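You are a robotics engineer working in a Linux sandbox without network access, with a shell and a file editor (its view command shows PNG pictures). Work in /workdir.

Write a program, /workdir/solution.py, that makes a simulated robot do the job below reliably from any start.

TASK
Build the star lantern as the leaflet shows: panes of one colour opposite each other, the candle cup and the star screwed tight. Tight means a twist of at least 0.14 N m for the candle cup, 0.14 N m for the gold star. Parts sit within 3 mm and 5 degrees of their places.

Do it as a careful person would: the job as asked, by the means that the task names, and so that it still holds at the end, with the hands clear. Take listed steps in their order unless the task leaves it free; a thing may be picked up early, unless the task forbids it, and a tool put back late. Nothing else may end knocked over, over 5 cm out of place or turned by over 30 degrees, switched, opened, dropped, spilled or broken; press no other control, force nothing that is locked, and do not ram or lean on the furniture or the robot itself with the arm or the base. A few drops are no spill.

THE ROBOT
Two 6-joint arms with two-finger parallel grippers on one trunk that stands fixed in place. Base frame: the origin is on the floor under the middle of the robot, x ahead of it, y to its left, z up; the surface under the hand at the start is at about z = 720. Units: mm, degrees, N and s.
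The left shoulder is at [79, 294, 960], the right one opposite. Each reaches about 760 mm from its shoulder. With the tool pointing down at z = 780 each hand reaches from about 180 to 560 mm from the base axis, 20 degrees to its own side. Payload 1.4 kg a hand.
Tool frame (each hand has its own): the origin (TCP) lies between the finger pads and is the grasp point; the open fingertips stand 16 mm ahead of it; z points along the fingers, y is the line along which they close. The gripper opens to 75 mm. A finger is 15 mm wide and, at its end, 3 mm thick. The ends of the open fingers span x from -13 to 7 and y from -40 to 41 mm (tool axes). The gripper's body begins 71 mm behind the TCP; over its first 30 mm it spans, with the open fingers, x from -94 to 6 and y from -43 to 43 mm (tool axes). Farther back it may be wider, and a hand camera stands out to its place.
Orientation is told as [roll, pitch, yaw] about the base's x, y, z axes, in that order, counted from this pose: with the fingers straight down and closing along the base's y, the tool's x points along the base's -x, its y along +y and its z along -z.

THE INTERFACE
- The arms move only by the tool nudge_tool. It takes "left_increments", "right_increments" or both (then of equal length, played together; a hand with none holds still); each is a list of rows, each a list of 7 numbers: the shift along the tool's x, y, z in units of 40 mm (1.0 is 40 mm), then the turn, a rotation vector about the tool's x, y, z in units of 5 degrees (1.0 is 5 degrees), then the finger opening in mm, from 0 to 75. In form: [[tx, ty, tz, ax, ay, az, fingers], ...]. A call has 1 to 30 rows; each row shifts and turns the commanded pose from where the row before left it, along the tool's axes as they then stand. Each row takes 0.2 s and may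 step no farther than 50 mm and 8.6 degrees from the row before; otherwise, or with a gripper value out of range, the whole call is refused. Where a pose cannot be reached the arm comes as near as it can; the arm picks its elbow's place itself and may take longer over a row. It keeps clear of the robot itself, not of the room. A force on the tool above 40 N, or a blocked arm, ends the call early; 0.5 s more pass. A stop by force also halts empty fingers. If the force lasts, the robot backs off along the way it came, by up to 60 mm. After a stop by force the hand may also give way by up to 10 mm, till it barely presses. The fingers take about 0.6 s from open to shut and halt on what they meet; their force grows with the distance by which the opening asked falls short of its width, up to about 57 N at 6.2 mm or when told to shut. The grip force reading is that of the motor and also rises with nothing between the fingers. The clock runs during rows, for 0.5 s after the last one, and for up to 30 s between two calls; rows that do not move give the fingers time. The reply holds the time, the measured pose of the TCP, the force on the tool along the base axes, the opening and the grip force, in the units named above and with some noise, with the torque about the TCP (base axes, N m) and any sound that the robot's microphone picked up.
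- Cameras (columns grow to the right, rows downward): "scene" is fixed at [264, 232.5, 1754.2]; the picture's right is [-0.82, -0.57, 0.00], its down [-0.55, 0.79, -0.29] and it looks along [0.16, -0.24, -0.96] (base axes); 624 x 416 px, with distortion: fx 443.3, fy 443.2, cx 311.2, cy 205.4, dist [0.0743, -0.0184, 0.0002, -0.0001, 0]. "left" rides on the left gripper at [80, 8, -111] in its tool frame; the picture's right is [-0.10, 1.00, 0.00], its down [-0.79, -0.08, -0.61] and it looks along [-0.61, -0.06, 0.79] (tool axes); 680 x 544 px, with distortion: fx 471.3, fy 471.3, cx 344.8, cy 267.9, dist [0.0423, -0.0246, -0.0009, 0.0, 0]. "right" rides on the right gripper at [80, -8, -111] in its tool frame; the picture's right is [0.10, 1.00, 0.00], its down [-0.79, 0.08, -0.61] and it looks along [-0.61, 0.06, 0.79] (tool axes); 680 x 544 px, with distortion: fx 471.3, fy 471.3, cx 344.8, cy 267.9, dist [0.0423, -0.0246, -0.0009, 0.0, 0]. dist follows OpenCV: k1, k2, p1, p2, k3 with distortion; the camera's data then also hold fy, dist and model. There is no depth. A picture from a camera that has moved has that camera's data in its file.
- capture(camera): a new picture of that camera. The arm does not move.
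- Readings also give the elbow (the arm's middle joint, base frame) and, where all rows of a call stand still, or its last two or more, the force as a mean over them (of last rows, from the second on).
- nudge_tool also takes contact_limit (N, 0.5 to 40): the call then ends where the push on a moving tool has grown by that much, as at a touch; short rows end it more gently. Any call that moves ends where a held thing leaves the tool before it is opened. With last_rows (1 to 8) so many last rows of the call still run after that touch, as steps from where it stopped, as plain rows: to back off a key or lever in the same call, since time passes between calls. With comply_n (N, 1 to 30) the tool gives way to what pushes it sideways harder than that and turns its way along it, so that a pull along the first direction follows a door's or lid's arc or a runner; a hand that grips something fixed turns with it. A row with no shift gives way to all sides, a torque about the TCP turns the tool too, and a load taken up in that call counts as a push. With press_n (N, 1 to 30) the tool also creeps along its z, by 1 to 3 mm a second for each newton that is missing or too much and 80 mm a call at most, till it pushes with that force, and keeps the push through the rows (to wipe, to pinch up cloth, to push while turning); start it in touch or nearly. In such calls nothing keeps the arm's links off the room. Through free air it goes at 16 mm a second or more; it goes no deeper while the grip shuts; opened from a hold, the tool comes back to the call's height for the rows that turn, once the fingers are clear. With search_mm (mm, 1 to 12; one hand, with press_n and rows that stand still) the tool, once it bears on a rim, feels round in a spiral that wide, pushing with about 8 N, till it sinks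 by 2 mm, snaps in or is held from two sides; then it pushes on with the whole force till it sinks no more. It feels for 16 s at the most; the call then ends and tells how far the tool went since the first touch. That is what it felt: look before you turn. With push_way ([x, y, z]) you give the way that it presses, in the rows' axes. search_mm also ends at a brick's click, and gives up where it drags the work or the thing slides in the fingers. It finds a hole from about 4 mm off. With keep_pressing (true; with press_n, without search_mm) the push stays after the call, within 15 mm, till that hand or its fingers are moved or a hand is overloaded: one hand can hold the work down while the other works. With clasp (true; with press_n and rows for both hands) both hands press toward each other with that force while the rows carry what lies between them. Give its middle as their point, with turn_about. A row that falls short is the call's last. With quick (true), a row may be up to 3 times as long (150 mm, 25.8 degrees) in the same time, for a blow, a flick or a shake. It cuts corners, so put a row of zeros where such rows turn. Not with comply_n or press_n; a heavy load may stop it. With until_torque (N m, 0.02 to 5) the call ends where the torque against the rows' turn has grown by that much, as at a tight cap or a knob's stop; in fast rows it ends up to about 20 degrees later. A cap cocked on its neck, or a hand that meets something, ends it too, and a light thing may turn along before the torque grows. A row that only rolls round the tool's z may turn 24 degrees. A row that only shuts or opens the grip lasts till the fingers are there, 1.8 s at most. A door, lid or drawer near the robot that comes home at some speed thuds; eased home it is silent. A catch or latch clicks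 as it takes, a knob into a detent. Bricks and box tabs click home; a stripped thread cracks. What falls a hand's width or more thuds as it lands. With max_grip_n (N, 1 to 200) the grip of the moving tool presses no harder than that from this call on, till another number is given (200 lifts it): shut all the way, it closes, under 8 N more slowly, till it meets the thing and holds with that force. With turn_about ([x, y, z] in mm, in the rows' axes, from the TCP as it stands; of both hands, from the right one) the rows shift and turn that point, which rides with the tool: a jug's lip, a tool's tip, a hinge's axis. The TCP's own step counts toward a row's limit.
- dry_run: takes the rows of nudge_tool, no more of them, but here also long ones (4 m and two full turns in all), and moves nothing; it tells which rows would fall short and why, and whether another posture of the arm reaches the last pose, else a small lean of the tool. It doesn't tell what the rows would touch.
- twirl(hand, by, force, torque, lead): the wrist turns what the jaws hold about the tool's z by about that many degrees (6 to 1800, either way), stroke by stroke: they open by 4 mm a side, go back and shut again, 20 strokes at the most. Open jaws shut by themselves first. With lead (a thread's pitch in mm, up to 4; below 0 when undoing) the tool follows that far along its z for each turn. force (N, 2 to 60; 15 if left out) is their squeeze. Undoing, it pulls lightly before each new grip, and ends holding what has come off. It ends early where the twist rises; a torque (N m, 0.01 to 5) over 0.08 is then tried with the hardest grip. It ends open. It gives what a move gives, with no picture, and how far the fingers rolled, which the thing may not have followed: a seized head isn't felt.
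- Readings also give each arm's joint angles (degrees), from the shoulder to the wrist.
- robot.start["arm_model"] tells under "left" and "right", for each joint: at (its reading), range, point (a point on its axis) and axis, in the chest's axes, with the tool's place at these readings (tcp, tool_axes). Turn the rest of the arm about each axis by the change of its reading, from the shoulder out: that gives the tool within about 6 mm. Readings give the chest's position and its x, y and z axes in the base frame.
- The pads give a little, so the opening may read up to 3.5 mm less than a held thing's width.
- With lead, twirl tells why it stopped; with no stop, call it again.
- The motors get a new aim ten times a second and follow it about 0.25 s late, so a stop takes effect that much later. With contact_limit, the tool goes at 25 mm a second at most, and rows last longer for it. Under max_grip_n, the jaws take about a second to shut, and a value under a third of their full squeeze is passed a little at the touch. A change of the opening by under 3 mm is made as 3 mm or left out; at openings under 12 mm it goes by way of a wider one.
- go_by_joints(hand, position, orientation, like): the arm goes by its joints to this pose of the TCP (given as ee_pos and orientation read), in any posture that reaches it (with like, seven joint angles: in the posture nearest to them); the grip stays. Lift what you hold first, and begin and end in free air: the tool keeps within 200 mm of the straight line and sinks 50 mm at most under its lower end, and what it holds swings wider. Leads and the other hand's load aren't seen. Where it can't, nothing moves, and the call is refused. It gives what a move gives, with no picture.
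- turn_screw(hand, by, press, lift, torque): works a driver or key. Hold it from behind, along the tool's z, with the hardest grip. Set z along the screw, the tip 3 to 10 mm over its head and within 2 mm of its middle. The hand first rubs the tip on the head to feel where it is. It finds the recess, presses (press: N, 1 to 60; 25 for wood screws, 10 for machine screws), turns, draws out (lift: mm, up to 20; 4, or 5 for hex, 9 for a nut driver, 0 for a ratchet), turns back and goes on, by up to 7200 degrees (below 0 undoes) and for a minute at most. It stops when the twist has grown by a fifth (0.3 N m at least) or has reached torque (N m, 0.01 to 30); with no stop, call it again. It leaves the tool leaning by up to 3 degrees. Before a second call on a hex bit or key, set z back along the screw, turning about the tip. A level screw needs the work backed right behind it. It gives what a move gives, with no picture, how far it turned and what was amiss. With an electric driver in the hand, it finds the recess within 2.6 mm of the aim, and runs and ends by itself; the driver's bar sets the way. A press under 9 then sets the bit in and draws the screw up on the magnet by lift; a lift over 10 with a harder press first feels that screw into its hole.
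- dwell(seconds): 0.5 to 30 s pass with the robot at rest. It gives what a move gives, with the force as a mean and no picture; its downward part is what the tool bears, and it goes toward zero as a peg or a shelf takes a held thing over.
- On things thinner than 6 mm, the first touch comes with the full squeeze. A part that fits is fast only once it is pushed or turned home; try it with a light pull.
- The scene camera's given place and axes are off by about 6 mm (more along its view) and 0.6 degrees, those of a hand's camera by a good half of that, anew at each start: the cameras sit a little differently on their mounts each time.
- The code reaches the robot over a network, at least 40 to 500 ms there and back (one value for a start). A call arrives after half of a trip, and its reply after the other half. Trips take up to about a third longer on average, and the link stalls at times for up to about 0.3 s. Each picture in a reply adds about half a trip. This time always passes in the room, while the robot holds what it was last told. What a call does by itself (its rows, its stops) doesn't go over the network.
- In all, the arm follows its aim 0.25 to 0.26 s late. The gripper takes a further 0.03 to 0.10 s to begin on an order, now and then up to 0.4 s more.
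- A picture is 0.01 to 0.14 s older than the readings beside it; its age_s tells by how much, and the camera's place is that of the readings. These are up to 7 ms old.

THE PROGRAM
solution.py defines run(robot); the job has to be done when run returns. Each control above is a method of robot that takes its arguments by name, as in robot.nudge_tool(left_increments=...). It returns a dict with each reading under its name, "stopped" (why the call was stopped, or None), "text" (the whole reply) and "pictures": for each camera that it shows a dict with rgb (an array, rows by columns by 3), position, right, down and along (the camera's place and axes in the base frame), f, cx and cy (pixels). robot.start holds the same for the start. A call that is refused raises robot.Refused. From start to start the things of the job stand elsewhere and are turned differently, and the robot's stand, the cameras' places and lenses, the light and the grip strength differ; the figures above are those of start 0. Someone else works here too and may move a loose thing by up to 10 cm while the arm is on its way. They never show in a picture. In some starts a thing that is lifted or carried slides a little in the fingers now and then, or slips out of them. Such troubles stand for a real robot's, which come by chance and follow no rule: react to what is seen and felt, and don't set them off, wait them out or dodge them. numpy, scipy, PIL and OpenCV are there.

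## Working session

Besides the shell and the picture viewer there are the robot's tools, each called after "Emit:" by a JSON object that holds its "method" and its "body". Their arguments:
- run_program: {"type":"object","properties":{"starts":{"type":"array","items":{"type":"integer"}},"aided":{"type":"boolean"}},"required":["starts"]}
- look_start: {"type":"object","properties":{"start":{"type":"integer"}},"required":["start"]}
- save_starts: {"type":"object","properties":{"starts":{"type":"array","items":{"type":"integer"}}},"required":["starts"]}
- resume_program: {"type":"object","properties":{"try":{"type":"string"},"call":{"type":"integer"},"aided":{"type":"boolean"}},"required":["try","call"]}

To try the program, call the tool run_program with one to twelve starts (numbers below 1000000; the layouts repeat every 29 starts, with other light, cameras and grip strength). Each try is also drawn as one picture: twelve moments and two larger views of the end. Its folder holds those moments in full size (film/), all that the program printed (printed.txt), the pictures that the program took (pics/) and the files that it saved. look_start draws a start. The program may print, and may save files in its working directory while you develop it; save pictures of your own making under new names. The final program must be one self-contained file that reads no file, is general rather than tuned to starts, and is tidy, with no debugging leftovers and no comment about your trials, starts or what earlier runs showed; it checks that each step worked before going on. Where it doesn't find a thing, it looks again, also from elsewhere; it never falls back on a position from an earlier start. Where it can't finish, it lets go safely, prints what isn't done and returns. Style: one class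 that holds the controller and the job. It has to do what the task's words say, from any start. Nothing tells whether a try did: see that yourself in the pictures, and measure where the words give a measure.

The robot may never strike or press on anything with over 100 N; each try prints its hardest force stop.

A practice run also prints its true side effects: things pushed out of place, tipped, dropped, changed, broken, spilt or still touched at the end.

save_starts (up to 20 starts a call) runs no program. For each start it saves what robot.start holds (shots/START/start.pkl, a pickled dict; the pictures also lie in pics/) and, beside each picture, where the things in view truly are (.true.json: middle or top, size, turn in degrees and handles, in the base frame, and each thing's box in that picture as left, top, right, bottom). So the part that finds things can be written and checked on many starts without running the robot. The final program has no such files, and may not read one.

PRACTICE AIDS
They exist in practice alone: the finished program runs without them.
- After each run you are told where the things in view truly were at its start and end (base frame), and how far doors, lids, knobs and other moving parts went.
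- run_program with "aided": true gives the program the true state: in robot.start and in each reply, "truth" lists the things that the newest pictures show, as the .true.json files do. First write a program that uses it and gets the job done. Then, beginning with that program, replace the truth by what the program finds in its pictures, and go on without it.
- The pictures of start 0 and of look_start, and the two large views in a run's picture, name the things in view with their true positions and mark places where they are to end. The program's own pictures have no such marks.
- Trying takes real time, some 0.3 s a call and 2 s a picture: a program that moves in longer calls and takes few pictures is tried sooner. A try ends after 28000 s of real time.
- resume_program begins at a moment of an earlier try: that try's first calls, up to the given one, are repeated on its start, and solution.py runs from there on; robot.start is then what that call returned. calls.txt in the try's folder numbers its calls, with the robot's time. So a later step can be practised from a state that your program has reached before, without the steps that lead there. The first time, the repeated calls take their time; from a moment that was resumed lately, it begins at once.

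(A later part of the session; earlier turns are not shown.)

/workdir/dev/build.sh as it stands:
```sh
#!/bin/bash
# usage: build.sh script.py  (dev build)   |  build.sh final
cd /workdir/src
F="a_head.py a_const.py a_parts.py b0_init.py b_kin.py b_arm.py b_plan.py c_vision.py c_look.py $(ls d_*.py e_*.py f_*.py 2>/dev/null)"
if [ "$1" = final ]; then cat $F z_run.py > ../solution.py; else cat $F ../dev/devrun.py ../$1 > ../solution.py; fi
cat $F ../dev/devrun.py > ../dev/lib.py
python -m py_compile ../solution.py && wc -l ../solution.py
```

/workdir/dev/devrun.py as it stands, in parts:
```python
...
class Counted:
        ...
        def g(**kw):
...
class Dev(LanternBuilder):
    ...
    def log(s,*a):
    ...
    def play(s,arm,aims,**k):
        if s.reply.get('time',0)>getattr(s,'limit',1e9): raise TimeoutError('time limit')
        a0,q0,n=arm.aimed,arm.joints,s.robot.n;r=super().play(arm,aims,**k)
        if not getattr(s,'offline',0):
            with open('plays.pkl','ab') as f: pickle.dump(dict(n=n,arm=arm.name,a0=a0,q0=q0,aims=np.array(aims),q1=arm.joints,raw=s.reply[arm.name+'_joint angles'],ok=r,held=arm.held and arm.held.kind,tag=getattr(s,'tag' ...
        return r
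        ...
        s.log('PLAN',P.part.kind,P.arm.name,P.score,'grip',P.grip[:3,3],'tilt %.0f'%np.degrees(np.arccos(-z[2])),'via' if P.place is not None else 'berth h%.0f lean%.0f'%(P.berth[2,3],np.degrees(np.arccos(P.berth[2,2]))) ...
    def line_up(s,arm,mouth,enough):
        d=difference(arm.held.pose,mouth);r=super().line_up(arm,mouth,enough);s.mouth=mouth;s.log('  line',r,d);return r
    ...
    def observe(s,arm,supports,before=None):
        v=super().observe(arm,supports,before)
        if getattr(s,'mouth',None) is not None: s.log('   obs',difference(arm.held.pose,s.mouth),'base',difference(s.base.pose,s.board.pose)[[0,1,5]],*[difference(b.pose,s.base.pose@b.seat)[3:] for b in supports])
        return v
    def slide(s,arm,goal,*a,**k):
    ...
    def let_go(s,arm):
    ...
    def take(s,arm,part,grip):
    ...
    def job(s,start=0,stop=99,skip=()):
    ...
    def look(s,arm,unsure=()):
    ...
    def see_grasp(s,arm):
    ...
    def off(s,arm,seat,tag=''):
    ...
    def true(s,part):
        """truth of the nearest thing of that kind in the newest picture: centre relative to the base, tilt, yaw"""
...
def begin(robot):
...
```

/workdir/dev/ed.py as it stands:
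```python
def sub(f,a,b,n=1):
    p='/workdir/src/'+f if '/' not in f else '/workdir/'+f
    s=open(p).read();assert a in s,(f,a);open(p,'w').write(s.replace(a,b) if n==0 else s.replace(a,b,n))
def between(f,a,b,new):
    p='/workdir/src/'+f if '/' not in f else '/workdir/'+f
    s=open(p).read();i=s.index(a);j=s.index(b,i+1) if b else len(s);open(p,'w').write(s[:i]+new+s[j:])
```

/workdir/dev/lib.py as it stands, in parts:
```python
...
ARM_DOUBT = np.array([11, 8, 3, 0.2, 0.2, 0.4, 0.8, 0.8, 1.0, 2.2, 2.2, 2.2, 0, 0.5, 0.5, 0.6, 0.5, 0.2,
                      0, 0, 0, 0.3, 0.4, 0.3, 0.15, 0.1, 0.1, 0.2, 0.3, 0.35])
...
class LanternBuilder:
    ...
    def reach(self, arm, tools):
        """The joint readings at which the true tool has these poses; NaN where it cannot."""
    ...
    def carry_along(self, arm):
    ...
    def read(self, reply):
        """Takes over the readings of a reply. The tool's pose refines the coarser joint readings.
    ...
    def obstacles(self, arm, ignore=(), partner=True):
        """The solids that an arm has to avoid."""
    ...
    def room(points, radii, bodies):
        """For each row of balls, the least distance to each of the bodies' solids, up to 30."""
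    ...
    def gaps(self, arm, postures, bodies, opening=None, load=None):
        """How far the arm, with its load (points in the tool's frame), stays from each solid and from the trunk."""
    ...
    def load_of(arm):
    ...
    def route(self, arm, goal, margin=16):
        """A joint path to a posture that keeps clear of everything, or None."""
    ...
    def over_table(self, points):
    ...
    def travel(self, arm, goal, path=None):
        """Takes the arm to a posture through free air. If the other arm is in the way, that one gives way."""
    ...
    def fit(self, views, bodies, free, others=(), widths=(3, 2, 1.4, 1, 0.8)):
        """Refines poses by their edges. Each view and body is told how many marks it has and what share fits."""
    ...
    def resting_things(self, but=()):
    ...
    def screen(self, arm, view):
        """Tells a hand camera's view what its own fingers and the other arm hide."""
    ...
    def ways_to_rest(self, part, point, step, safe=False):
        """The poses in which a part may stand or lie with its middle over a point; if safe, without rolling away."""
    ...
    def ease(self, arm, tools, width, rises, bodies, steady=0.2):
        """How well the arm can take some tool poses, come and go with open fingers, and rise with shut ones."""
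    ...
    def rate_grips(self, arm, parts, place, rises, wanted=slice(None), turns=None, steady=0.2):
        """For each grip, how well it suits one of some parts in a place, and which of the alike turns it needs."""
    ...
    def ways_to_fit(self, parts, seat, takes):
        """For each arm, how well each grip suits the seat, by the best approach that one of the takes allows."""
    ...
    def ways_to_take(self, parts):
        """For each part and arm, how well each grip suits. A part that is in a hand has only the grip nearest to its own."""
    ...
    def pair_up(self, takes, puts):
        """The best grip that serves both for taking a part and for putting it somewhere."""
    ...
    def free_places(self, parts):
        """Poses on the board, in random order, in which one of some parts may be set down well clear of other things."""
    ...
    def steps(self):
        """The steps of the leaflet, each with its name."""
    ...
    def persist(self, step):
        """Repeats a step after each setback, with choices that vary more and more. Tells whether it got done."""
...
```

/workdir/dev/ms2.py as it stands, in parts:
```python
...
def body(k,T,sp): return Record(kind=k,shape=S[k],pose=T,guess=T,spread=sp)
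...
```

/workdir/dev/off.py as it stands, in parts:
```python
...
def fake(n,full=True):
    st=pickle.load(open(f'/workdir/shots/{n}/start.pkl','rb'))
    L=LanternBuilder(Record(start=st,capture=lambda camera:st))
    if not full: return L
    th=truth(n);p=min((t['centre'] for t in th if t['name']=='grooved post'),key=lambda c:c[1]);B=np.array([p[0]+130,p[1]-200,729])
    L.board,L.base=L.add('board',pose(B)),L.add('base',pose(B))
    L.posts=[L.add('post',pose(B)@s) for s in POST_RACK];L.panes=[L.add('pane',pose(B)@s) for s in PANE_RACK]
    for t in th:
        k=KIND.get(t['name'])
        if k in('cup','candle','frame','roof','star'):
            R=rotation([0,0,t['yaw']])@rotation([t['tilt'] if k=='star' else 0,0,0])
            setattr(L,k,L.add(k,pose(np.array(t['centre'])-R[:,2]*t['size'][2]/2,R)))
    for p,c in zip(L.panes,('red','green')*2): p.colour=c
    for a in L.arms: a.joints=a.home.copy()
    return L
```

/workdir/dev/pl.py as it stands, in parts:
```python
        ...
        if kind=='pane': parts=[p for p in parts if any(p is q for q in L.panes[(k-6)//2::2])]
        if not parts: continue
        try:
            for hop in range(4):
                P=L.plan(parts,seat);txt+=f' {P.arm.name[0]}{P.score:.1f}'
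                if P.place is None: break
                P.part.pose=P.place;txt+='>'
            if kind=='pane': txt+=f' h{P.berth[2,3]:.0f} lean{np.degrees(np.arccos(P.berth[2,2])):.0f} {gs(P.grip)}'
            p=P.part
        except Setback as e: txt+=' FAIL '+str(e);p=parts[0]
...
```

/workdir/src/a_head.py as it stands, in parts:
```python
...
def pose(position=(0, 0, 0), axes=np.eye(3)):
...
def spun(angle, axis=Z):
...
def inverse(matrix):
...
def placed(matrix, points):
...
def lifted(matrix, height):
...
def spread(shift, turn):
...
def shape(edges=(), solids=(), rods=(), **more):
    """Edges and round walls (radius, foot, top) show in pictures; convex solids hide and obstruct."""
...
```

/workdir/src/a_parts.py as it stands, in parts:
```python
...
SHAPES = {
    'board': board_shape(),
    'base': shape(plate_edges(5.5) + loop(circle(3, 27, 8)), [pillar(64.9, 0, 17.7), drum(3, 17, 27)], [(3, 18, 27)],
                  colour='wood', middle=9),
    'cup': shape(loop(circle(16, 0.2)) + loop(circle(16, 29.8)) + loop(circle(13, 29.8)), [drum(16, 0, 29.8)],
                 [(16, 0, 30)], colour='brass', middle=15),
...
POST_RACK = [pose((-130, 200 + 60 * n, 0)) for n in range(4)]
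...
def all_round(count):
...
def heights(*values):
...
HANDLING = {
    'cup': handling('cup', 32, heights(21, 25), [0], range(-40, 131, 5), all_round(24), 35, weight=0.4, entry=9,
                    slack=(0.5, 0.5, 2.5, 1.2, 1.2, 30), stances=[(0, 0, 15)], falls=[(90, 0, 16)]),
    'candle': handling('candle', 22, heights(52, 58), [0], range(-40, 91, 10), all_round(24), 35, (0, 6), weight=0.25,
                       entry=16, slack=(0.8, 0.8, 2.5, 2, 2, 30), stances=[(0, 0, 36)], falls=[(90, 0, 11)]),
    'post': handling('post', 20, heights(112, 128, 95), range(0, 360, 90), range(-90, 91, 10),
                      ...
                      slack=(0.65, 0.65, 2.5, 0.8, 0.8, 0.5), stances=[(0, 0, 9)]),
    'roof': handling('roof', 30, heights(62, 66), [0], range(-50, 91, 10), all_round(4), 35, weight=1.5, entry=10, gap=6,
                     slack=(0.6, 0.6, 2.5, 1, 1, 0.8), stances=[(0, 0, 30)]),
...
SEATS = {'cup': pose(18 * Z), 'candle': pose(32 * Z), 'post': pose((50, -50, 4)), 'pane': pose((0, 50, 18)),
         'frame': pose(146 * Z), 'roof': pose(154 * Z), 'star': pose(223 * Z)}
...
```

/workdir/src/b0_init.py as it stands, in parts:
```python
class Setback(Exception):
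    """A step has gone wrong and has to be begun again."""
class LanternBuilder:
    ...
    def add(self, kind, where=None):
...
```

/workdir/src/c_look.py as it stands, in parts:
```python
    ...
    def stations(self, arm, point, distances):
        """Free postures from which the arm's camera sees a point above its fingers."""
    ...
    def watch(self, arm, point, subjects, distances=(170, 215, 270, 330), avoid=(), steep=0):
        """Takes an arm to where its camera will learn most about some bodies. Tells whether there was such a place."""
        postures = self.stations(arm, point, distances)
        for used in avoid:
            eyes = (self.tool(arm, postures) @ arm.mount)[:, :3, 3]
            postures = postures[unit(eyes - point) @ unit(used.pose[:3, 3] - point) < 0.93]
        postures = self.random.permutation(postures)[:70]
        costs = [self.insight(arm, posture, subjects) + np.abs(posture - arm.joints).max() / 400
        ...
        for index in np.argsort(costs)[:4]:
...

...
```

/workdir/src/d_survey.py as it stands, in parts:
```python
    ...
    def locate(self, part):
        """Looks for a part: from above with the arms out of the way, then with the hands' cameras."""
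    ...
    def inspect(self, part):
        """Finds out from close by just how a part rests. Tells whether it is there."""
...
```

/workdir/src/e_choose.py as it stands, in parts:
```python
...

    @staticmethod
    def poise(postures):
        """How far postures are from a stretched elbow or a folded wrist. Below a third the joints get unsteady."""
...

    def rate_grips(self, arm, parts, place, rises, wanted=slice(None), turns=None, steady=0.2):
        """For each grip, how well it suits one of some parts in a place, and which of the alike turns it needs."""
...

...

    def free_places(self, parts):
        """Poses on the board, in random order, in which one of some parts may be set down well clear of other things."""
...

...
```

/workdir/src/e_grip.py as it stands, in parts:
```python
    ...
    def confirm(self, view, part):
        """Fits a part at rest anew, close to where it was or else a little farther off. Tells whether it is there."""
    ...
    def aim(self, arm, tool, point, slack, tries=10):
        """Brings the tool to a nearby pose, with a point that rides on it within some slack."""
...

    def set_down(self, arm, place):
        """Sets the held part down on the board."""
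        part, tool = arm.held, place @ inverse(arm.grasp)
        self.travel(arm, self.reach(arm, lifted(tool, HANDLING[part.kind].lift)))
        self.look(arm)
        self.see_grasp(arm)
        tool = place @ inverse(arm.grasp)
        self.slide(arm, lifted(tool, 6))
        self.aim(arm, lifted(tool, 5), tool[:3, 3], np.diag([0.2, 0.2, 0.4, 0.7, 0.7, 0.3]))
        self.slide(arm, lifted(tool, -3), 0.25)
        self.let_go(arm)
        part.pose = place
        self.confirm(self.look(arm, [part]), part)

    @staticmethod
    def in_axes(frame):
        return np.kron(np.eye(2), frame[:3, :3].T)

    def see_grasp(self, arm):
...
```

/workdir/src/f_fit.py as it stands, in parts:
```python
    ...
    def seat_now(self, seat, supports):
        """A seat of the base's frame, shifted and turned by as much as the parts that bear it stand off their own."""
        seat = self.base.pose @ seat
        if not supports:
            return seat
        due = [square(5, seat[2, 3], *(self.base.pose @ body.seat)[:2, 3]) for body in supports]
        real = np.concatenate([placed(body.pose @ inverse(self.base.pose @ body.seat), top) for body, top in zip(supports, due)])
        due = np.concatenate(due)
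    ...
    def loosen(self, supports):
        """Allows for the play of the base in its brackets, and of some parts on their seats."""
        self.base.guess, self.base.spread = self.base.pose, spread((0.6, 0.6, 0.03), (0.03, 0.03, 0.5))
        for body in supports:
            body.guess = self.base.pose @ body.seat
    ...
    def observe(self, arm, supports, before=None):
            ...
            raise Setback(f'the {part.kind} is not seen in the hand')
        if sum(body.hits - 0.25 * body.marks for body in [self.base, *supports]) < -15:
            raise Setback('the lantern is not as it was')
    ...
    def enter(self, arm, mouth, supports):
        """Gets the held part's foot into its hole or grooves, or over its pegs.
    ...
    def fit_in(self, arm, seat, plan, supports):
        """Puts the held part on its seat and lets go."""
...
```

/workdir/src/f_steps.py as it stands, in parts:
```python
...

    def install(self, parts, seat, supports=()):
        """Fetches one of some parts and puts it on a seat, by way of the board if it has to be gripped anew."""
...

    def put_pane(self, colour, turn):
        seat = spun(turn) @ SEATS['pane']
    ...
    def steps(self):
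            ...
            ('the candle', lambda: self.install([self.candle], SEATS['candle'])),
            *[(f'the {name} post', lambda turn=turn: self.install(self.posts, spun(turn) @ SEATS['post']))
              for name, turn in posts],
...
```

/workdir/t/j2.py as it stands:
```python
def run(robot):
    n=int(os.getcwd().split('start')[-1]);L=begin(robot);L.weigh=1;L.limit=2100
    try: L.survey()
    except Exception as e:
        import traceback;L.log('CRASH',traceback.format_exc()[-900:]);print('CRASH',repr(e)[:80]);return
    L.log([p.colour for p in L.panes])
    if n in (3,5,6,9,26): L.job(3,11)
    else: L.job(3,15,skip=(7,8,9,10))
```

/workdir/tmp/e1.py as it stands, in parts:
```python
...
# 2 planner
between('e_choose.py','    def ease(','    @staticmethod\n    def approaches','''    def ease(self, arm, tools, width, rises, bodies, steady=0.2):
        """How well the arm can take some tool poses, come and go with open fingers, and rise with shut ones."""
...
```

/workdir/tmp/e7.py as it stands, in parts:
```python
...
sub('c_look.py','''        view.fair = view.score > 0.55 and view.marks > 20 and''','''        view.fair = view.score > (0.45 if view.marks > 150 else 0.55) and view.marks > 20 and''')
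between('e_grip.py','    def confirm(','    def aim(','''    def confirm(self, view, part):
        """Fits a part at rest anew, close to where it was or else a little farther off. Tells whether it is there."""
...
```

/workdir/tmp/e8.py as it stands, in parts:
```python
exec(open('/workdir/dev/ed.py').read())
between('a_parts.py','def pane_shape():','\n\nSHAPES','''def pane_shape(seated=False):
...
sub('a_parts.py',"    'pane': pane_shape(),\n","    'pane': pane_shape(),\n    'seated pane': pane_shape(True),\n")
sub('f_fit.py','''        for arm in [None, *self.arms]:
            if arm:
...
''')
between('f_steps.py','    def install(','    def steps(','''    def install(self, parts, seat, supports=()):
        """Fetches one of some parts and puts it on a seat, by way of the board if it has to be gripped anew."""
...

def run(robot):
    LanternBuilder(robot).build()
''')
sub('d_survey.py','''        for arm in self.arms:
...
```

```bash
cd /workdir; cat > tmp/p2.py <<'EOF'
exec(open('/workdir/dev/off.py').read())
W=HANDLING['post']
def nm(g):
    z=g[:3,2];t=round(np.degrees(np.arccos(-z[2])));return ('top' if t==0 else ('-x' if z[0]>.05 else '+x' if z[0]<-.05 else '-y' if z[1]>0 else '+y'))+f'{t}@{g[2,3]:.0f}'
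for n in (10,25):
    L=fake(n);B=L.base.pose
    for p,t in zip(L.posts[1:],(0,90,-90)): p.pose=B@spun(t)@SEATS['post'];p.seat=1
    L.cup.pose=B@SEATS['cup'];L.candle.pose=B@SEATS['candle']
    P=L.posts[0];takes=L.ways_to_take([P]);m,b,fits=L.ways_to_fit([P],B@spun(180)@SEATS['post'],takes)
    wanted=[np.isfinite([fits[side][0]]+[t.scores for t in takes if t.side==side]).any(0) for side in(0,1)]
    res=[];t0=time.time()
    for k,place in enumerate(L.free_places([P])):
        if k>900: break
        puts=[L.rate_grips(a,[P],place,[W.lift],mk) for a,mk in zip(L.arms,wanted)]
        o=L.pair_up(takes,puts);on=max((puts[s][0]+fits[s][0]+W.merits).max() for s in(0,1))
        if min(o.score,on)>-9: res.append((min(o.score,on),k,o.arm.name,nm(o.grip),np.round(placed(inverse(B)@place,78*Z)[:2]),round(np.degrees(np.arctan2(place[1,2],place[0,2])))))
    print(n,k,len(res),'%.0fs'%(time.time()-t0));[print('  ',r) for r in sorted(res,key=lambda r:-r[0])[:8]]
EOF
timeout 550 python tmp/p2.py
```

```text
10 103 1 12s
   (np.float64(2.9681741827471493), 35, 'right', '-y90@128', array([-190.,  -25.]), 90)
25 87 0 12s
```

```bash
cd /workdir; cat > tmp/p3.py <<'EOF'
exec(open('/workdir/dev/off.py').read())
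W=HANDLING['post']
def nm(g):
    z=g[:3,2];t=round(np.degrees(np.arccos(-z[2])));return ('top' if t==0 else ('-x' if z[0]>.05 else '+x' if z[0]<-.05 else '-y' if z[1]>0 else '+y'))+f'{t}@{g[2,3]:.0f}'
for n in (25,10):
    L=fake(n);B=L.base.pose
    for p,t in zip(L.posts[1:],(0,90,-90)): p.pose=B@spun(t)@SEATS['post'];p.seat=1
    L.cup.pose=B@SEATS['cup'];L.candle.pose=B@SEATS['candle']
    P=L.posts[0];takes=L.ways_to_take([P]);m,b,fits=L.ways_to_fit([P],B@spun(180)@SEATS['post'],takes)
    t0=time.time()
    spots=placed(B,np.mgrid[-200:100:15,-375:376:25,0:1].reshape(3,-1).T)
    bodies=[Record(shape=shape(solids=[s for s in body.shape.solids if s[:,2].max()>0]),pose=body.pose) for body in L.resting_things([P])]
    places=np.array([pl for s in spots for pl in L.ways_to_rest(P,s,15,True)])
    cl=P.shape.solids[1][[0,2,4,6]];cl=np.c_[np.zeros((9,2)),np.linspace(0,156,9)]
    pts=(places[:,None]@np.c_[cl,np.ones(9)][...,None])[...,:3,0];loc=pts-B[:3,3]
    ok=(loc[...,0].min(1)>-225)&(loc[...,0].max(1)<118)&(np.abs(loc[...,1]).max(1)<412)
    places,pts=places[ok],pts[ok];ok=np.concatenate([L.room(c*(1,1,0)+733*Z,np.full(9,10.),bodies).min(1)>10 for c in np.array_split(pts,40)]);places=places[ok]
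    print(n,len(places),'%.0fs'%(time.time()-t0))
    from collections import Counter
    def best(arm,sc):
        idx=np.flatnonzero(np.isfinite(sc));out=np.full(len(places),-np.inf);gi=np.zeros(len(places),int)
        if not len(idx): return out,gi
        for k in range(0,len(places),60):
            T=(places[k:k+60,None]@W.turns)[:,:,None]@W.grips[idx]
            e=L.ease(arm,T,20,[34],L.obstacles(arm,[P],partner=False)).max(1)+sc[idx]+W.merits[idx]
            out[k:k+60]=e.max(1);gi[k:k+60]=idx[e.argmax(1)]
        return out,gi
    put=[best(L.arms[t.side],t.scores) for t in takes];on=[best(L.arms[s],fits[s][0]) for s in(0,1)]
    a=np.max([p[0] for p in put],0);b=np.max([p[0] for p in on],0);s=np.minimum(a,b)
    print('  put',np.isfinite(a).sum(),'on',np.isfinite(b).sum(),'both',np.isfinite(s).sum(),'%.0fs'%(time.time()-t0))
    for i in np.argsort(-s)[:8]:
        if np.isfinite(s[i]):
            k=np.argmax([p[0][i] for p in put]);print('   %.1f'%s[i],'lr'[takes[k].side],nm(W.grips[put[k][1][i]]),np.round(placed(inverse(B)@places[i],78*Z)[:2]),round(np.degrees(np.arctan2(places[i][1,2],places[i][0,2]))))
EOF
timeout 570 python tmp/p3.py
```

```text
25 2228 10s
  put 550 on 337 both 8 42s
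   2.8 r -y80@113 [-110.  -50.] -90
   2.8 r -y80@113 [-110.  -25.] -90
   2.8 r -y80@113 [-125.  -25.] -90
   2.7 r -y80@129 [-200.  100.] -75
   2.7 r -y80@129 [-110.    0.] -90
   2.6 r -y80@129 [-140.    0.] -90
   2.6 r -y80@129 [-125.    0.] -90
   2.6 r -y80@113 [-140.  -25.] -90
10 2648 9s
  put 715 on 379 both 98 56s
   3.1 r -y60@116 [-200.  -25.] -75
   3.1 r -y70@115 [-185.  -25.] -75
   3.1 r -y60@116 [-200.    0.] -75
   3.1 r -y70@115 [-200.  -50.] -90
   3.1 r -y80@113 [-185.  -25.] 105
   3.1 r -y80@113 [-200.  -25.] 105
   3.1 r -y70@115 [-185.    0.] -75
   3.1 r -y80@113 [-200.    0.] 105
```

```bash
cd /workdir; cat > tmp/e9.py <<'EOF'
exec(open('/workdir/dev/ed.py').read())
between('e_choose.py','    def rate_grips(','    @staticmethod\n    def approaches','''    def rate_grips(self, arm, parts, places, rises, wanted=slice(None), turns=None, steady=0.2):
        """For each grip, how well it suits one of some parts in one or more places, and which alike turn it needs."""
        way, bodies = HANDLING[parts[0].kind], self.obstacles(arm, parts * (len(parts) == 1), partner=False)
        turns = way.turns if turns is None else turns
        turned = places[..., None, :, :] @ turns
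        scores = np.full((*turned.shape[:-2], len(way.grips)), -np.inf)
        scores[..., wanted] = self.ease(arm, turned[..., None, :, :] @ way.grips[wanted], way.width, rises, bodies, steady)
        return scores.max(-2), turns[scores.argmax(-2)]

''')
between('e_choose.py','    def free_places(',None,'''    def free_places(self, parts, count):
        """Random batches of poses on the board in which one of some parts may be set down well clear of other things."""
        bodies = [Record(shape=shape(solids=[solid for solid in body.shape.solids if solid[:, 2].max() > 0]), pose=body.pose)
                  for body in self.resting_things(parts * (len(parts) == 1))]
        stances = np.array(self.ways_to_rest(parts[0], self.board.pose[:3, 3], 15, safe=True))
        cloud, found = np.concatenate([*parts[0].shape.solids, parts[0].shape.cloud[::4]]), np.zeros((0, 4, 4))
        for _ in range(3000):
            places = self.random.choice(stances, 40)
            places[:, :2, 3] += self.random.uniform((-205, -380), (100, 380), (40, 2))
            points = cloud @ places[:, :3, :3].transpose(0, 2, 1) + places[:, None, :3, 3]
            x, y, z = np.moveaxis(placed(inverse(self.board.pose), points), -1, 0)
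            within = ((x > -209) & (x < 118) & (np.abs(y) < 412) | (z > 8)).all(1)
            points[..., 2] = self.board.pose[2, 3] + 4
            found = np.r_[found, places[within & (self.room(points, np.zeros(len(cloud)), bodies).min(1) > 14)]]
            while len(found) >= count:
                yield found[:count]
                found = found[count:]

    def free_sockets(self, parts):
        """The poses in which a post may be stuck into an empty socket of its rack."""
        sockets = [self.board.pose @ socket for socket in POST_RACK] * (parts[0].kind == 'post')
        return [socket @ turn for socket in sockets for turn in all_round(4) if not any(
            np.linalg.norm((post.pose - socket)[:2, 3]) < 20 for post in self.posts if post.pose is not None)]

    def detour(self, parts, takes, fits):
        """Plans to put a part somewhere where it can be gripped anew, in a way that suits its seat."""
        way, best = HANDLING[parts[0].kind], (-np.inf, None)
        wanted = [np.isfinite([fits[side][0]] + [take.scores for take in takes if take.side == side]).any(0) for side in (0, 1)]

        def rated(places):
            return [self.rate_grips(arm, parts, places, [way.lift], mask) for arm, mask in zip(self.arms, wanted)]

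        def better(places, cost):
            puts = rated(places)
            there = np.max([puts[take.side][0] + take.scores + way.merits for take in takes], (0, 2))
            onward = np.max([put[0] + fit[0] + way.merits for put, fit in zip(puts, fits)], (0, 2))
            scores = np.minimum(there, np.where(onward > -np.inf, onward, there - 9)) - cost
            return max(best, (scores.max(), places[scores.argmax()]), key=lambda entry: entry[0])

        if not any(np.isfinite(take.scores).any() for take in takes):
            raise Setback(f'no grip reaches the {parts[0].kind}')
        sockets, batch = self.free_sockets(parts), 6000 // (len(way.turns) * np.sum(wanted)) + 1
        best = better(np.array(sockets), 1) if sockets else best
        for count, places in enumerate(itertools.islice(self.free_places(parts, batch), 80 * bool(way.stances))):
            best = better(places, 0)
            if best[0] > 3.1 - count / 40:
                break
        if best[0] == -np.inf:
            raise Setback(f'there is no place to grip the {parts[0].kind} anew')
        plan = self.pair_up(takes, rated(best[1]))
        plan.score, plan.place = best[0], best[1] @ plan.turn
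        return plan

    def plan(self, parts, seat):
        """Chooses a part, an arm and a grip: for the seat or, failing that, for a place where it can be gripped anew."""
        takes = self.ways_to_take(parts)
        mouth, berth, fits = self.ways_to_fit(parts, seat, takes)
        plan = self.pair_up(takes, fits)
        plan.mouth, plan.berth, plan.place = mouth @ plan.turn, berth @ plan.turn, None
        return plan if plan.score > -np.inf else self.detour(parts, takes, fits)

    def plan_ahead(self, part):
        """Plans to move a part now if it will be hard to get at beside the finished lantern. Gives None otherwise."""
        takes, present = self.ways_to_take([part]), self.things
        future = [Record(shape=SHAPES[kind], pose=self.base.pose @ spun(90 * turn) @ SEATS[kind])
                  for kind, count in (('post', 4), ('pane', 4), ('frame', 1), ('roof', 1)) for turn in range(count)]
        try:
            self.things = [self.board, self.base, *future]
            later = self.ways_to_take([part])
            fits = self.ways_to_fit([part], self.base.pose @ SEATS[part.kind], later)[2]
            if self.pair_up(later, fits).score > 2.4:
                return None
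            self.things = present + future
            return self.detour([part], takes, fits)
        finally:
            self.things = present
''')
sub('a_parts.py',"heights(62, 66), [0], range(-50, 91, 10)","heights(62, 66), [0], range(-50, 101, 5)")
sub('dev/pl.py',"        if not parts: continue\n","""        if not parts: continue
        if k==2:
            try:
                P=L.plan_ahead(L.star)
                if P: L.star.pose=P.place;out.append(f'EARLY {P.arm.name[0]}{P.score:.1f} ({time.process_time()-t:.0f}s)')
            except Setback as e: out.append('EARLY FAIL '+str(e))
            t=time.process_time()
""")
sub('dev/pl.py',"txt+='>'","txt+='>'+'S'*int(P.place[2,2]>.9 and kind=='post')")
sub('dev/off.py',"setattr(L,k,L.add(k,pose(np.array(t['centre'])-R[:,2]*t['size'][2]/2,R)))","setattr(L,k,L.add(k,pose(np.array(t['centre'])-R[:,2]*t['size'][2]/2+(k=='star')*1.2*Z,R)))")
EOF
python tmp/e9.py; dev/build.sh t/j2.py; (python dev/pl.py 10 11 15 17 18 20 26 > tmp/pl0.txt 2>&1 &) ; timeout 560 python dev/pl.py 25 21 24 1 5 14 6 > tmp/pl1.txt 2>&1; sleep 20; cat tmp/pl0.txt tmp/pl1.txt | sed 's/ @[-0-9,]* t[0-9]*//g; s/ (0s)//g; s/ (1s)//g; s/ (2s)//g; s/ lean0//g; s/ h0//g; s/pane/p/g; s/post/P/g' | sort -n
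```

```text
2126 ../solution.py
{'cup': 70, 'candle': 56, 'P': 444, 'p': 206, 'frame': 120, 'roof': 62, 'star': 1165}
{'cup': 70, 'candle': 56, 'P': 444, 'p': 206, 'frame': 120, 'roof': 62, 'star': 1165}
1 B=610,-40 | cup r3.7 | cand r4.0 | P0 r3.8 | P90 l2.7 | P-90 l4.3 | P180 l3.5 | p-90 r3.3 h128 lean20 | p90 r2.7 h8 | p0 r3.2 | p180 r3.6 | fram l3.1> l3.3 | roof r3.9 | star r2.5 (3s)
5 B=610,-40 | cup r3.7 | cand r4.0 | EARLY r2.1 (14s) | P0 r3.8 | P90 l2.7 | P-90 l4.3 | P180 l3.5 | p-90 r3.3 h128 lean20 | p90 r2.7 h8 | p0 r3.2 | p180 r3.6 | fram l3.3 | roof r3.9 | star l2.7
6 B=610,-90 | cup r3.8 | cand r4.0 | P0 r3.9 | P90 l3.2> l3.2 | P-90 r3.9 | P180 r3.1> r2.9 | p-90 r3.9 h128 lean24 | p90 r4.0 h128 lean8 | p0 r3.5 | p180 r3.7 | fram l3.2> r3.3 | roof r3.9 | star r2.8
10 B=660,-90 | cup r3.7 | cand r3.9 | EARLY r3.0 (5s) | P0 r3.9 | P90 r2.9> r2.7 (4s) | P-90 r3.2 | P180 l2.8>S l3.8 (4s) | p-90 r3.8 h128 lean32 | p90 r4.0 h128 lean16 | p0 r3.1 | p180 r3.5 | fram l2.8> r2.9 (9s) | roof r3.8 | star r3.0
11 B=610,-90 | cup r3.8 | cand r4.0 | EARLY r2.0 (20s) | P0 r3.9 | P90 l3.2> l3.2 | P-90 r3.9 | P180 l2.9>S l3.9 (4s) | p-90 r3.9 h128 lean24 | p90 r4.0 h128 lean8 | p0 r3.5 | p180 r3.7 | fram l3.2> r3.3 | roof r3.9 | star l2.3
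14 B=560,10 | cup l3.8 | cand l4.0 | P0 l4.3 | P90 l3.9 | P-90 l4.3 | P180 l3.5 | p-90 l3.0 h128 lean12 | p90 r3.4 | p0 r3.2 | p180 r3.7 | fram l3.4 | roof r3.9 | star r2.6
15 B=610,-40 | cup l3.4> r3.7 | cand r4.0 | EARLY r3.0 (5s) | P0 r3.8 | P90 l2.7 | P-90 l4.3 | P180 l3.5 | p-90 r3.3 h128 lean20 | p90 r2.7 h8 | p0 r3.2 | p180 r3.6 | fram l3.1> l3.3 | roof r3.9 | star r3.0
17 B=610,-90 | cup r3.8 | cand r4.0 | P0 r3.9 | P90 l3.2> l3.2 | P-90 r3.9 | P180 r3.1> r2.9 | p-90 r3.9 h128 lean24 | p90 r4.0 h128 lean8 | p0 r3.5 | p180 r3.7 | fram l3.1> r3.3 | roof r3.9 | star r2.5
18 B=610,-90 | cup r3.8 | cand r4.0 | EARLY r2.0 (18s) | P0 r3.9 | P90 l3.1> l2.8 (3s) | P-90 r3.9 | P180 l2.9>S l3.9 (3s) | p-90 r3.9 h128 lean24 | p90 r4.0 h128 lean8 | p0 r3.5 | p180 r3.7 | fram l3.1> r3.3 | roof r3.9 | star r3.0
20 B=610,-90 | cup r3.8 | cand r4.0 | P0 r3.9 | P90 l3.2> l3.2 | P-90 r3.9 | P180 r3.0> r2.9 | p-90 r3.9 h128 lean24 | p90 r4.0 h128 lean8 | p0 r3.5 | p180 r3.7 | fram l3.1> r3.3 | roof r3.8 | star r3.3
21 B=610,-40 | cup r3.7 | cand r4.0 | EARLY r1.5 (30s) | P0 r3.8 | P90 l2.7 | P-90 l4.3 | P180 l3.5 | p-90 r3.3 h128 lean20 | p90 r2.7 h8 | p0 r3.2 | p180 r3.6 | fram l2.9 | roof r3.9 | star l2.7 (3s)
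24 B=610,-90 | cup r3.8 | cand r4.0 | EARLY r1.8 (20s) | P0 r3.9 | P90 r3.0> r3.0 (3s) | P-90 r4.1 | P180 l2.9>S l3.9 (4s) | p-90 r3.9 h128 lean24 | p90 r4.0 h128 lean8 | p0 r3.5 | p180 r3.7 | fram l3.1> r3.3 | roof r3.9 | star l2.3 (3s)
25 B=660,10 | cup l3.7 | cand l3.8 | P0 l3.6 | P90 l3.2> l3.2 | P-90 r3.5 | P180 l2.9>S l4.6 (3s) | p-90 r3.3 h128 lean32 | p90 r3.3 h128 lean8 | p0 r2.9 h16 | p180 r3.1 | fram l2.8 | roof r3.5> r3.5 | star r3.4 (3s)
26 B=610,-140 | cup r3.8 | cand r4.0 | P0 r4.1 | P90 r3.2> r2.9 | P-90 r3.9 | P180 r3.2> r2.8 | p-90 r3.8 h128 lean24 | p90 r3.8 h128 lean8 | p0 r3.6 | p180 r3.7 | fram l3.2> r3.3 | roof r3.9 | star r2.9
```

```bash
cd /workdir; cat > tmp/e10.py <<'EOF'
exec(open('/workdir/dev/ed.py').read())
sub('e_choose.py','''        return scores.max(-2), turns[scores.argmax(-2)]
''','''        scores[turned[..., 2, 2] < -0.9] = -np.inf
        return scores.max(-2), turns[scores.argmax(-2)]
''')
sub('e_choose.py','''            return self.detour([part], takes, fits)
        finally:''','''            return self.detour([part], takes, fits)
        except Setback:
            return None
        finally:''')
between('e_grip.py','    def set_down(','    @staticmethod\n    def in_axes','''    def set_down(self, arm, place):
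        """Sets the held part down on the board, or sticks it into its rack."""
        part, way = arm.held, HANDLING[arm.held.kind]
        if part.kind == 'post' and place[2, 2] > 0.9:
            self.enter(arm, lifted(place, way.entry), None)
        else:
            self.travel(arm, self.reach(arm, lifted(place, way.lift) @ inverse(arm.grasp)))
            self.look(arm)
            self.see_grasp(arm)
            tool = lifted(place, 5) @ inverse(arm.grasp)
            self.slide(arm, lifted(tool, 1))
            self.aim(arm, tool, tool[:3, 3], np.diag([0.2, 0.2, 0.4, 0.7, 0.7, 0.3]))
        self.slide(arm, lifted(place, -3) @ inverse(arm.grasp), 0.25)
        self.let_go(arm)
        part.pose = place
        self.confirm(self.look(arm, [part]), part)

''')
sub('f_fit.py','''        """A seat of the base's frame, shifted and turned by as much as the parts that bear it stand off their own."""
        seat = self.base.pose @ seat
''','''        """A seat of the base's frame, shifted and turned by as much as the parts that bear it stand off their own.

        With None for its supports, the seat is a fixed one in the robot's frame.
        """
        seat = seat if supports is None else self.base.pose @ seat
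''')
sub('f_fit.py','''        self.base.guess, self.base.spread = self.base.pose, spread((0.6, 0.6, 0.03), (0.03, 0.03, 0.5))
''','''        supports = supports or []
        self.base.guess, self.base.spread = self.base.pose, spread((0.6, 0.6, 0.03), (0.03, 0.03, 0.5))
''')
sub('f_fit.py','for body in [self.base, *supports]) < -15','for body in self.loosen(supports)) < -15')
between('f_steps.py','    def install(','    def put_pane','''    def make_sure(self, parts):
        """Gives the part that is in a hand, or else those of some parts that are still spare, each of them found."""
        spare = [arm.held for arm in self.arms if arm.held] or [part for part in parts if part.seat is None]
        for part in spare:
            if part.pose is None or not (part.firm or self.inspect(part)):
                self.locate(part)
        return spare

    def fetch(self, plan):
        """Gets the part of a plan into the hand, and sets it down again if the plan is a detour."""
        arm, part = plan.arm, plan.part
        part.pose = part.pose @ plan.taken
        if arm.held:
            arm.grasp = arm.grasp @ plan.taken
        else:
            self.take(arm, part, plan.grip)
        if plan.place is not None:
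            self.set_down(arm, plan.place)

    def install(self, parts, seat, supports=()):
        """Puts one of some parts on a seat, by way of the board if it has to be gripped anew."""
        for _ in range(4):
            plan = self.plan(self.make_sure(parts), self.base.pose @ seat)
            self.fetch(plan)
            if plan.place is None:
                return self.fit_in(plan.arm, seat, plan, supports)
        raise Setback(f'no grip on the {parts[0].kind} suits its seat')

    def lay_ready(self, part):
        plan = self.plan_ahead(self.make_sure([part])[0])
        if plan:
            self.fetch(plan)
        for arm in self.arms:
            if arm.held:
                self.set_down(arm, part.origin)

''')
sub('f_steps.py','''            *[(f'the {name} post',''','''            ('laying the gold star ready', lambda: self.lay_ready(self.star)),
            *[(f'the {name} post',''')
sub('dev/devrun.py',"    def line_up(","""    def plan_ahead(s,part):
        t=time.process_time();P=super().plan_ahead(part);s.log('AHEAD',P and (P.arm.name,round(P.score,1),(P.place-s.base.pose)[:2,3].round()),'cpu %.0f'%(time.process_time()-t));return P
    def find(s,view,part,near=None):
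        r=super().find(view,part,near);s.log('  find',part.kind,view.name,r,getattr(part,'merit',0),'true',s.true(part));return r
    def line_up(""")
sub('dev/devrun.py',"for b in supports])","for b in supports or []])")
open('/workdir/t/full.py','w').write('''def run(robot):
    L=begin(robot);L.limit=3600;L.job(-1)
''')
EOF
python tmp/e10.py; dev/build.sh t/full.py; cat tmp/sm.py | head -50
```

```text
2152 ../solution.py
exec(open('/workdir/dev/off.py').read())
L=fake(0)
for a in L.arms:
    L.find_mount(a,L.view_of(L.robot.start['pictures'][a.name],a.name))
a=L.arms[0]
L.travel=lambda arm,goal,path=None: setattr(arm,'joints',goal)
L.open_wide=lambda arm:0
L.base.spread=spread(1,1)
print(L.watch(a,L.base.pose[:3,3],[L.base],(340,400)),a.joints)
for part in (L.posts[0],L.panes[0],L.frame,L.roof,L.star):
    part.spread=spread(2,2)
    print(part.kind,L.watch(a,part.pose[:3,3],[part]))
    a.held=part;a.grasp=inverse(HANDLING[part.kind].grips[0]);L.carry_along(a)
    print(np.round(L.wiggles(a,2.5)[2],2));a.held=None
```

```bash
cd /workdir; cat > dev/ghost.py <<'EOF'
# kinematic dry run of the whole job with perfect vision: ghost.py start[:seed] ...
exec(open('/workdir/dev/off.py').read())
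import sys,traceback
class Ghost(LanternBuilder):
    def anchor(s,arm): arm.aimed=arm.joints
    def play(s,arm,aims,**k):
        arm.width=arm.opening if arm.opening else s.wid
        s.reply={arm.name+'_wrist_torque':[0,0,s.tw]};return True
    def follow(s,arm,path,*a,**k):
        path=np.array(path);fine=np.concatenate([np.linspace(a,b,3) for a,b in zip(path,path[1:])])
        who=[f.name for f in traceback.extract_stack()[-4:-1]]
        bodies=s.obstacles(arm,[s.cur] if s.cur is not None else []);g=s.gaps(arm,fine,bodies)
        names=[getattr(b,'kind','arm/env') for b in bodies for _ in b.shape.solids]+['trunk']
        if g.min()<0.3: s.notes.append(f'TOUCH {s.step} {arm.name[0]} {names[g.min(0).argmin()]} {g.min():.1f} {"/".join(who)}')
        arm.joints=arm.aimed=path[-1];s.carry_along(arm);s.moves+=1
        if 'stroke' in who and k.get('learn',True): s.turned+=1;s.tw=max(s.turned-60,0)*0.3
        return True
    def trim(s,arm,goal,*a): arm.joints=goal;s.carry_along(arm);return True
    def swing_in(s,arm,level,sink): s.slide(arm,lifted(s.tool(arm),level-sink-1-arm.held.pose[2,3]));return True
    def look(s,arm,unsure=()):
        v=Record(pose=s.tool(arm)@arm.mount,sure=True,fair=True,**arm.lens);s.screen(arm,v);return v
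    def measure(s,views,part,loose=()):
        part.pose=part.guess
        for b in [part,*loose]: b.score,b.marks,b.hits,b.doubt=0.8,100,80,spread(0.1,0.1)
    def see_grasp(s,arm): s.carry_along(arm)
    def take(s,arm,part,grip): s.wid=HANDLING[part.kind].width;s.cur=part;s.notes.append(arm.name[0]);super().take(arm,part,grip)
    def screw(s,part,sup): s.turned=0;s.tw=0;s.cur=part;s.wid=HANDLING[part.kind].width;super().screw(part,sup)
    def gap_under(s,part,sup): return 1
    def report(s,w): s.notes.append(f'[{s.step}: {w}]')
    def watch(s,arm,*a,**k):
        r=super().watch(arm,*a,**k)
        if not r: s.notes.append(f'NOWATCH {s.step}')
        return r
for a in sys.argv[1:]:
    n,seed=(list(map(int,a.split(':')))+[0])[:2];t=time.process_time()
    L=fake(n);L.__class__=Ghost;L.notes=[];L.moves=0;L.tw=0;L.cur=None;L.random=np.random.default_rng(seed);rg=np.random.default_rng(seed+n)
    L.robot.Refused=KeyError
    for arm in L.arms:
        arm.errors=rg.normal(size=30)*ARM_DOUBT*0.7*(seed>0)*(np.arange(30)<24);arm.doubt=arm.doubt/25;arm.aimed=arm.joints
    for k,(name,step) in enumerate(L.steps()[1:]):
        L.step=k
        try:
            if not L.persist(step): L.notes.append('FAILED '+name);break
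        except Exception: L.notes.append(traceback.format_exc()[-700:]);break
    out=[]
    for x in L.notes:
        if not out or out[-1]!=x or len(x)==1: out.append(x)
    print(a,'%.0fs'%(time.process_time()-t),L.moves,' '.join(out),flush=True)
EOF
(timeout 570 python dev/ghost.py 10 11 0 9 > tmp/g0.txt 2>&1 &) ; timeout 570 python dev/ghost.py 25 21 3 26 > tmp/g1.txt 2>&1; sleep 5; cat tmp/g0.txt tmp/g1.txt | cut -c1-1500
```

```text
10 8s 44 r [1: Setback: 'right_wrist_force'] FAILED screwing the cup tight
11 7s 44 r [1: Setback: 'right_wrist_force'] FAILED screwing the cup tight
0 8s 43 l [1: Setback: 'left_wrist_force'] FAILED screwing the cup tight
25 6s 50 l [1: Setback: 'left_wrist_force'] FAILED screwing the cup tight
21 6s 43 r [1: Setback: 'right_wrist_force'] FAILED screwing the cup tight
3 8s 45 l [1: Setback: 'left_wrist_force'] FAILED screwing the cup tight
26 6s 44 r [1: Setback: 'right_wrist_force'] FAILED screwing the cup tight
```

```bash
cd /workdir; sed -i "s/s.reply={arm.name+'_wrist_torque':\[0,0,s.tw\]}/s.reply={arm.name+'_wrist_torque':[0,0,s.tw],arm.name+'_wrist_force':0}/; s/L.robot.Refused=KeyError/L.robot.Refused=EOFError/; s/s.turned+=1;s.tw=max(s.turned-60,0)\*0.3/s.turned+=1;s.tw=max(s.turned-20,0)*0.3;s.reply[arm.name+'_wrist_torque'][2]=s.tw/" dev/ghost.py; (timeout 570 python dev/ghost.py 10 11 0 9 > tmp/g0.txt 2>&1 &) ; timeout 570 python dev/ghost.py 25 21 3 26 > tmp/g1.txt 2>&1; sleep 5; cat tmp/g0.txt tmp/g1.txt | cut -c1-1500
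```

```text
10 27s 243 r r r r NOWATCH 4 r r r l l r r r TOUCH 10 r post -1.9 install/fit_in/slide r l r r r NOWATCH 15
11 36s 241 r r r TOUCH 3 r board 0.0 set_down/let_go/slide r l TOUCH 5 l board 0.2 fetch/set_down/slide TOUCH 5 l board 0.2 set_down/let_go/slide l r r [7: Setback: no free way for the right arm] r r r r r l r r r
0 18s 210 l l l l l l l r r TOUCH 10 r post -0.5 install/fit_in/slide r l r r
9 19s 210 r l l l l l l r r r l r r
25 39s 233 l l l NOWATCH 4 l TOUCH 5 l board 0.1 fetch/set_down/slide TOUCH 5 l board 0.1 set_down/let_go/slide l [5: Setback: no free way for the left arm] l [5: Setback: no free way for the left arm] l [5: Setback: no free way for the left arm] l [5: Setback: no free way for the left arm] l [5: Setback: no free way for the left arm] l NOWATCH 5 r l TOUCH 7 l arm/env -0.3 set_down/let_go/slide l TOUCH 7 r arm/env -1.7 come_up/travel/travel r r r TOUCH 10 r post -2.9 install/fit_in/slide r TOUCH 11 r post -1.9 install/fit_in/slide l r [13: Setback: no free way for the right arm] r r NOWATCH 15
21 30s 215 r r r TOUCH 3 r board 0.0 set_down/let_go/slide r l l l r r TOUCH 9 r post -3.2 install/fit_in/slide r TOUCH 10 r post -0.5 install/fit_in/slide r l r r
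3 17s 208 l l l l l l l r l TOUCH 10 l post -2.4 install/fit_in/slide r l r r
26 18s 232 r r r r r r r r r r r r l r r r NOWATCH 15
```

```bash
cd /workdir; python - <<'EOF'
exec(open('/workdir/dev/ed.py').read())
sub('dev/ghost.py',"    def trim(","""    def route(s,arm,goal,margin=16):
        r=super().route(arm,goal,margin)
        if r is None and margin<10:
            bodies=s.obstacles(arm);g=s.gaps(arm,np.array([arm.joints,goal]),bodies,load=s.load_of(arm))
            names=[getattr(b,'kind','arm/env') for b in bodies for _ in b.shape.solids]+['trunk']
            s.notes.append(f'NOROUTE {[f.name for f in traceback.extract_stack()[-5:-2]]} {[(names[r.argmin()],round(r.min(),1)) for r in g]} held {bool(arm.held)} over {s.over_table(s.tool(arm,np.array([arm.joints,goal]))[:,:3,3])} q {arm.joints.round()} {goal.round()}')
        return r
    def trim(""")
sub('dev/ghost.py',"{g.min():.1f} {","{g.min():.1f} at {g.min(1).argmin()}/{len(g)} {")
sub('c_look.py','''        postures = self.stations(arm, point, distances)
''','''        postures = self.stations(arm, point, distances)
        if len(postures) < 12:
            postures = np.r_[postures, self.stations(arm, point, (390, 450))]
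''')
EOF
dev/build.sh t/full.py; (timeout 570 python dev/ghost.py 10 11 21 > tmp/g0.txt 2>&1 &) ; timeout 570 python dev/ghost.py 25 26 3 > tmp/g1.txt 2>&1; sleep 15; cat tmp/g0.txt tmp/g1.txt | cut -c1-2200
```

```text
2154 ../solution.py
10 27s 247 r r r r r r r l l r r r TOUCH 10 r post -1.9 at 32/33 install/fit_in/slide r l r r r
11 33s 241 r r r TOUCH 3 r board 0.0 at 0/33 set_down/let_go/slide r r TOUCH 5 r board 0.1 at 32/33 fetch/set_down/slide TOUCH 5 r board 0.1 at 0/33 set_down/let_go/slide r r r r r r r r l r r l
25 34s 239 l l l l TOUCH 5 l board 0.1 at 32/33 fetch/set_down/slide TOUCH 5 l board 0.1 at 0/33 set_down/let_go/slide l NOROUTE ['take', 'take', 'come_up'] [('post', np.float64(18.1)), ('post', np.float64(27.3))] held False over [ True  True] q [-28.  64. -26. -22.  26. -58.] [ 17.  50.  -6. -38. -19.  72.] [5: Setback: no free way for the left arm] l NOROUTE ['take', 'take', 'come_up'] [('post', np.float64(18.1)), ('post', np.float64(27.4))] held False over [ True  True] q [-28.  64. -26. -22.  26. -58.] [ 19.  51.  -9. -36. -19.  70.] [5: Setback: no free way for the left arm] l NOROUTE ['fit_in', 'enter', 'bring'] [('board', np.float64(30.0)), ('base', np.float64(22.8))] held True over [ True  True] q [ 15.  50.  -4. -40. -19.  74.] [ -26.   60.  -27. -101.   24.    9.] [5: Setback: no free way for the left arm] NOROUTE ['fit_in', 'enter', 'bring'] [('board', np.float64(30.0)), ('base', np.float64(22.8))] held True over [ True  True] q [ 15.  50.  -4. -40. -19.  74.] [ -26.   60.  -27. -101.   24.    9.] [5: Setback: no free way for the left arm] r l TOUCH 7 l arm/env -0.3 at 32/33 set_down/let_go/slide l TOUCH 7 r arm/env -1.7 at 0/45 come_up/travel/travel r r r TOUCH 10 r post -2.9 at 32/33 install/fit_in/slide r TOUCH 11 r post -1.9 at 32/33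 install/fit_in/slide l r NOROUTE ['install', 'fetch', 'set_down'] [('board', np.float64(24.8)), ('arm/env', np.float64(-5.7))] held True over [ True  True] q [   3.   54.   -9. -105.  -10.   -6.] [ -6.  71. -45. -73.  42.  32.] [13: Setback: no free way for the right arm] r r
26 21s 233 r r r r r r r TOUCH 7 r board 0.2 at 32/33 fetch/set_down/slide TOUCH 7 r board 0.2 at 0/33 set_down/let_go/slide r r r r r l r r r
3 20s 208 l l l l l l l r l TOUCH 10 l post -2.4 at 32/33 install/fit_in/slide r l r r
```

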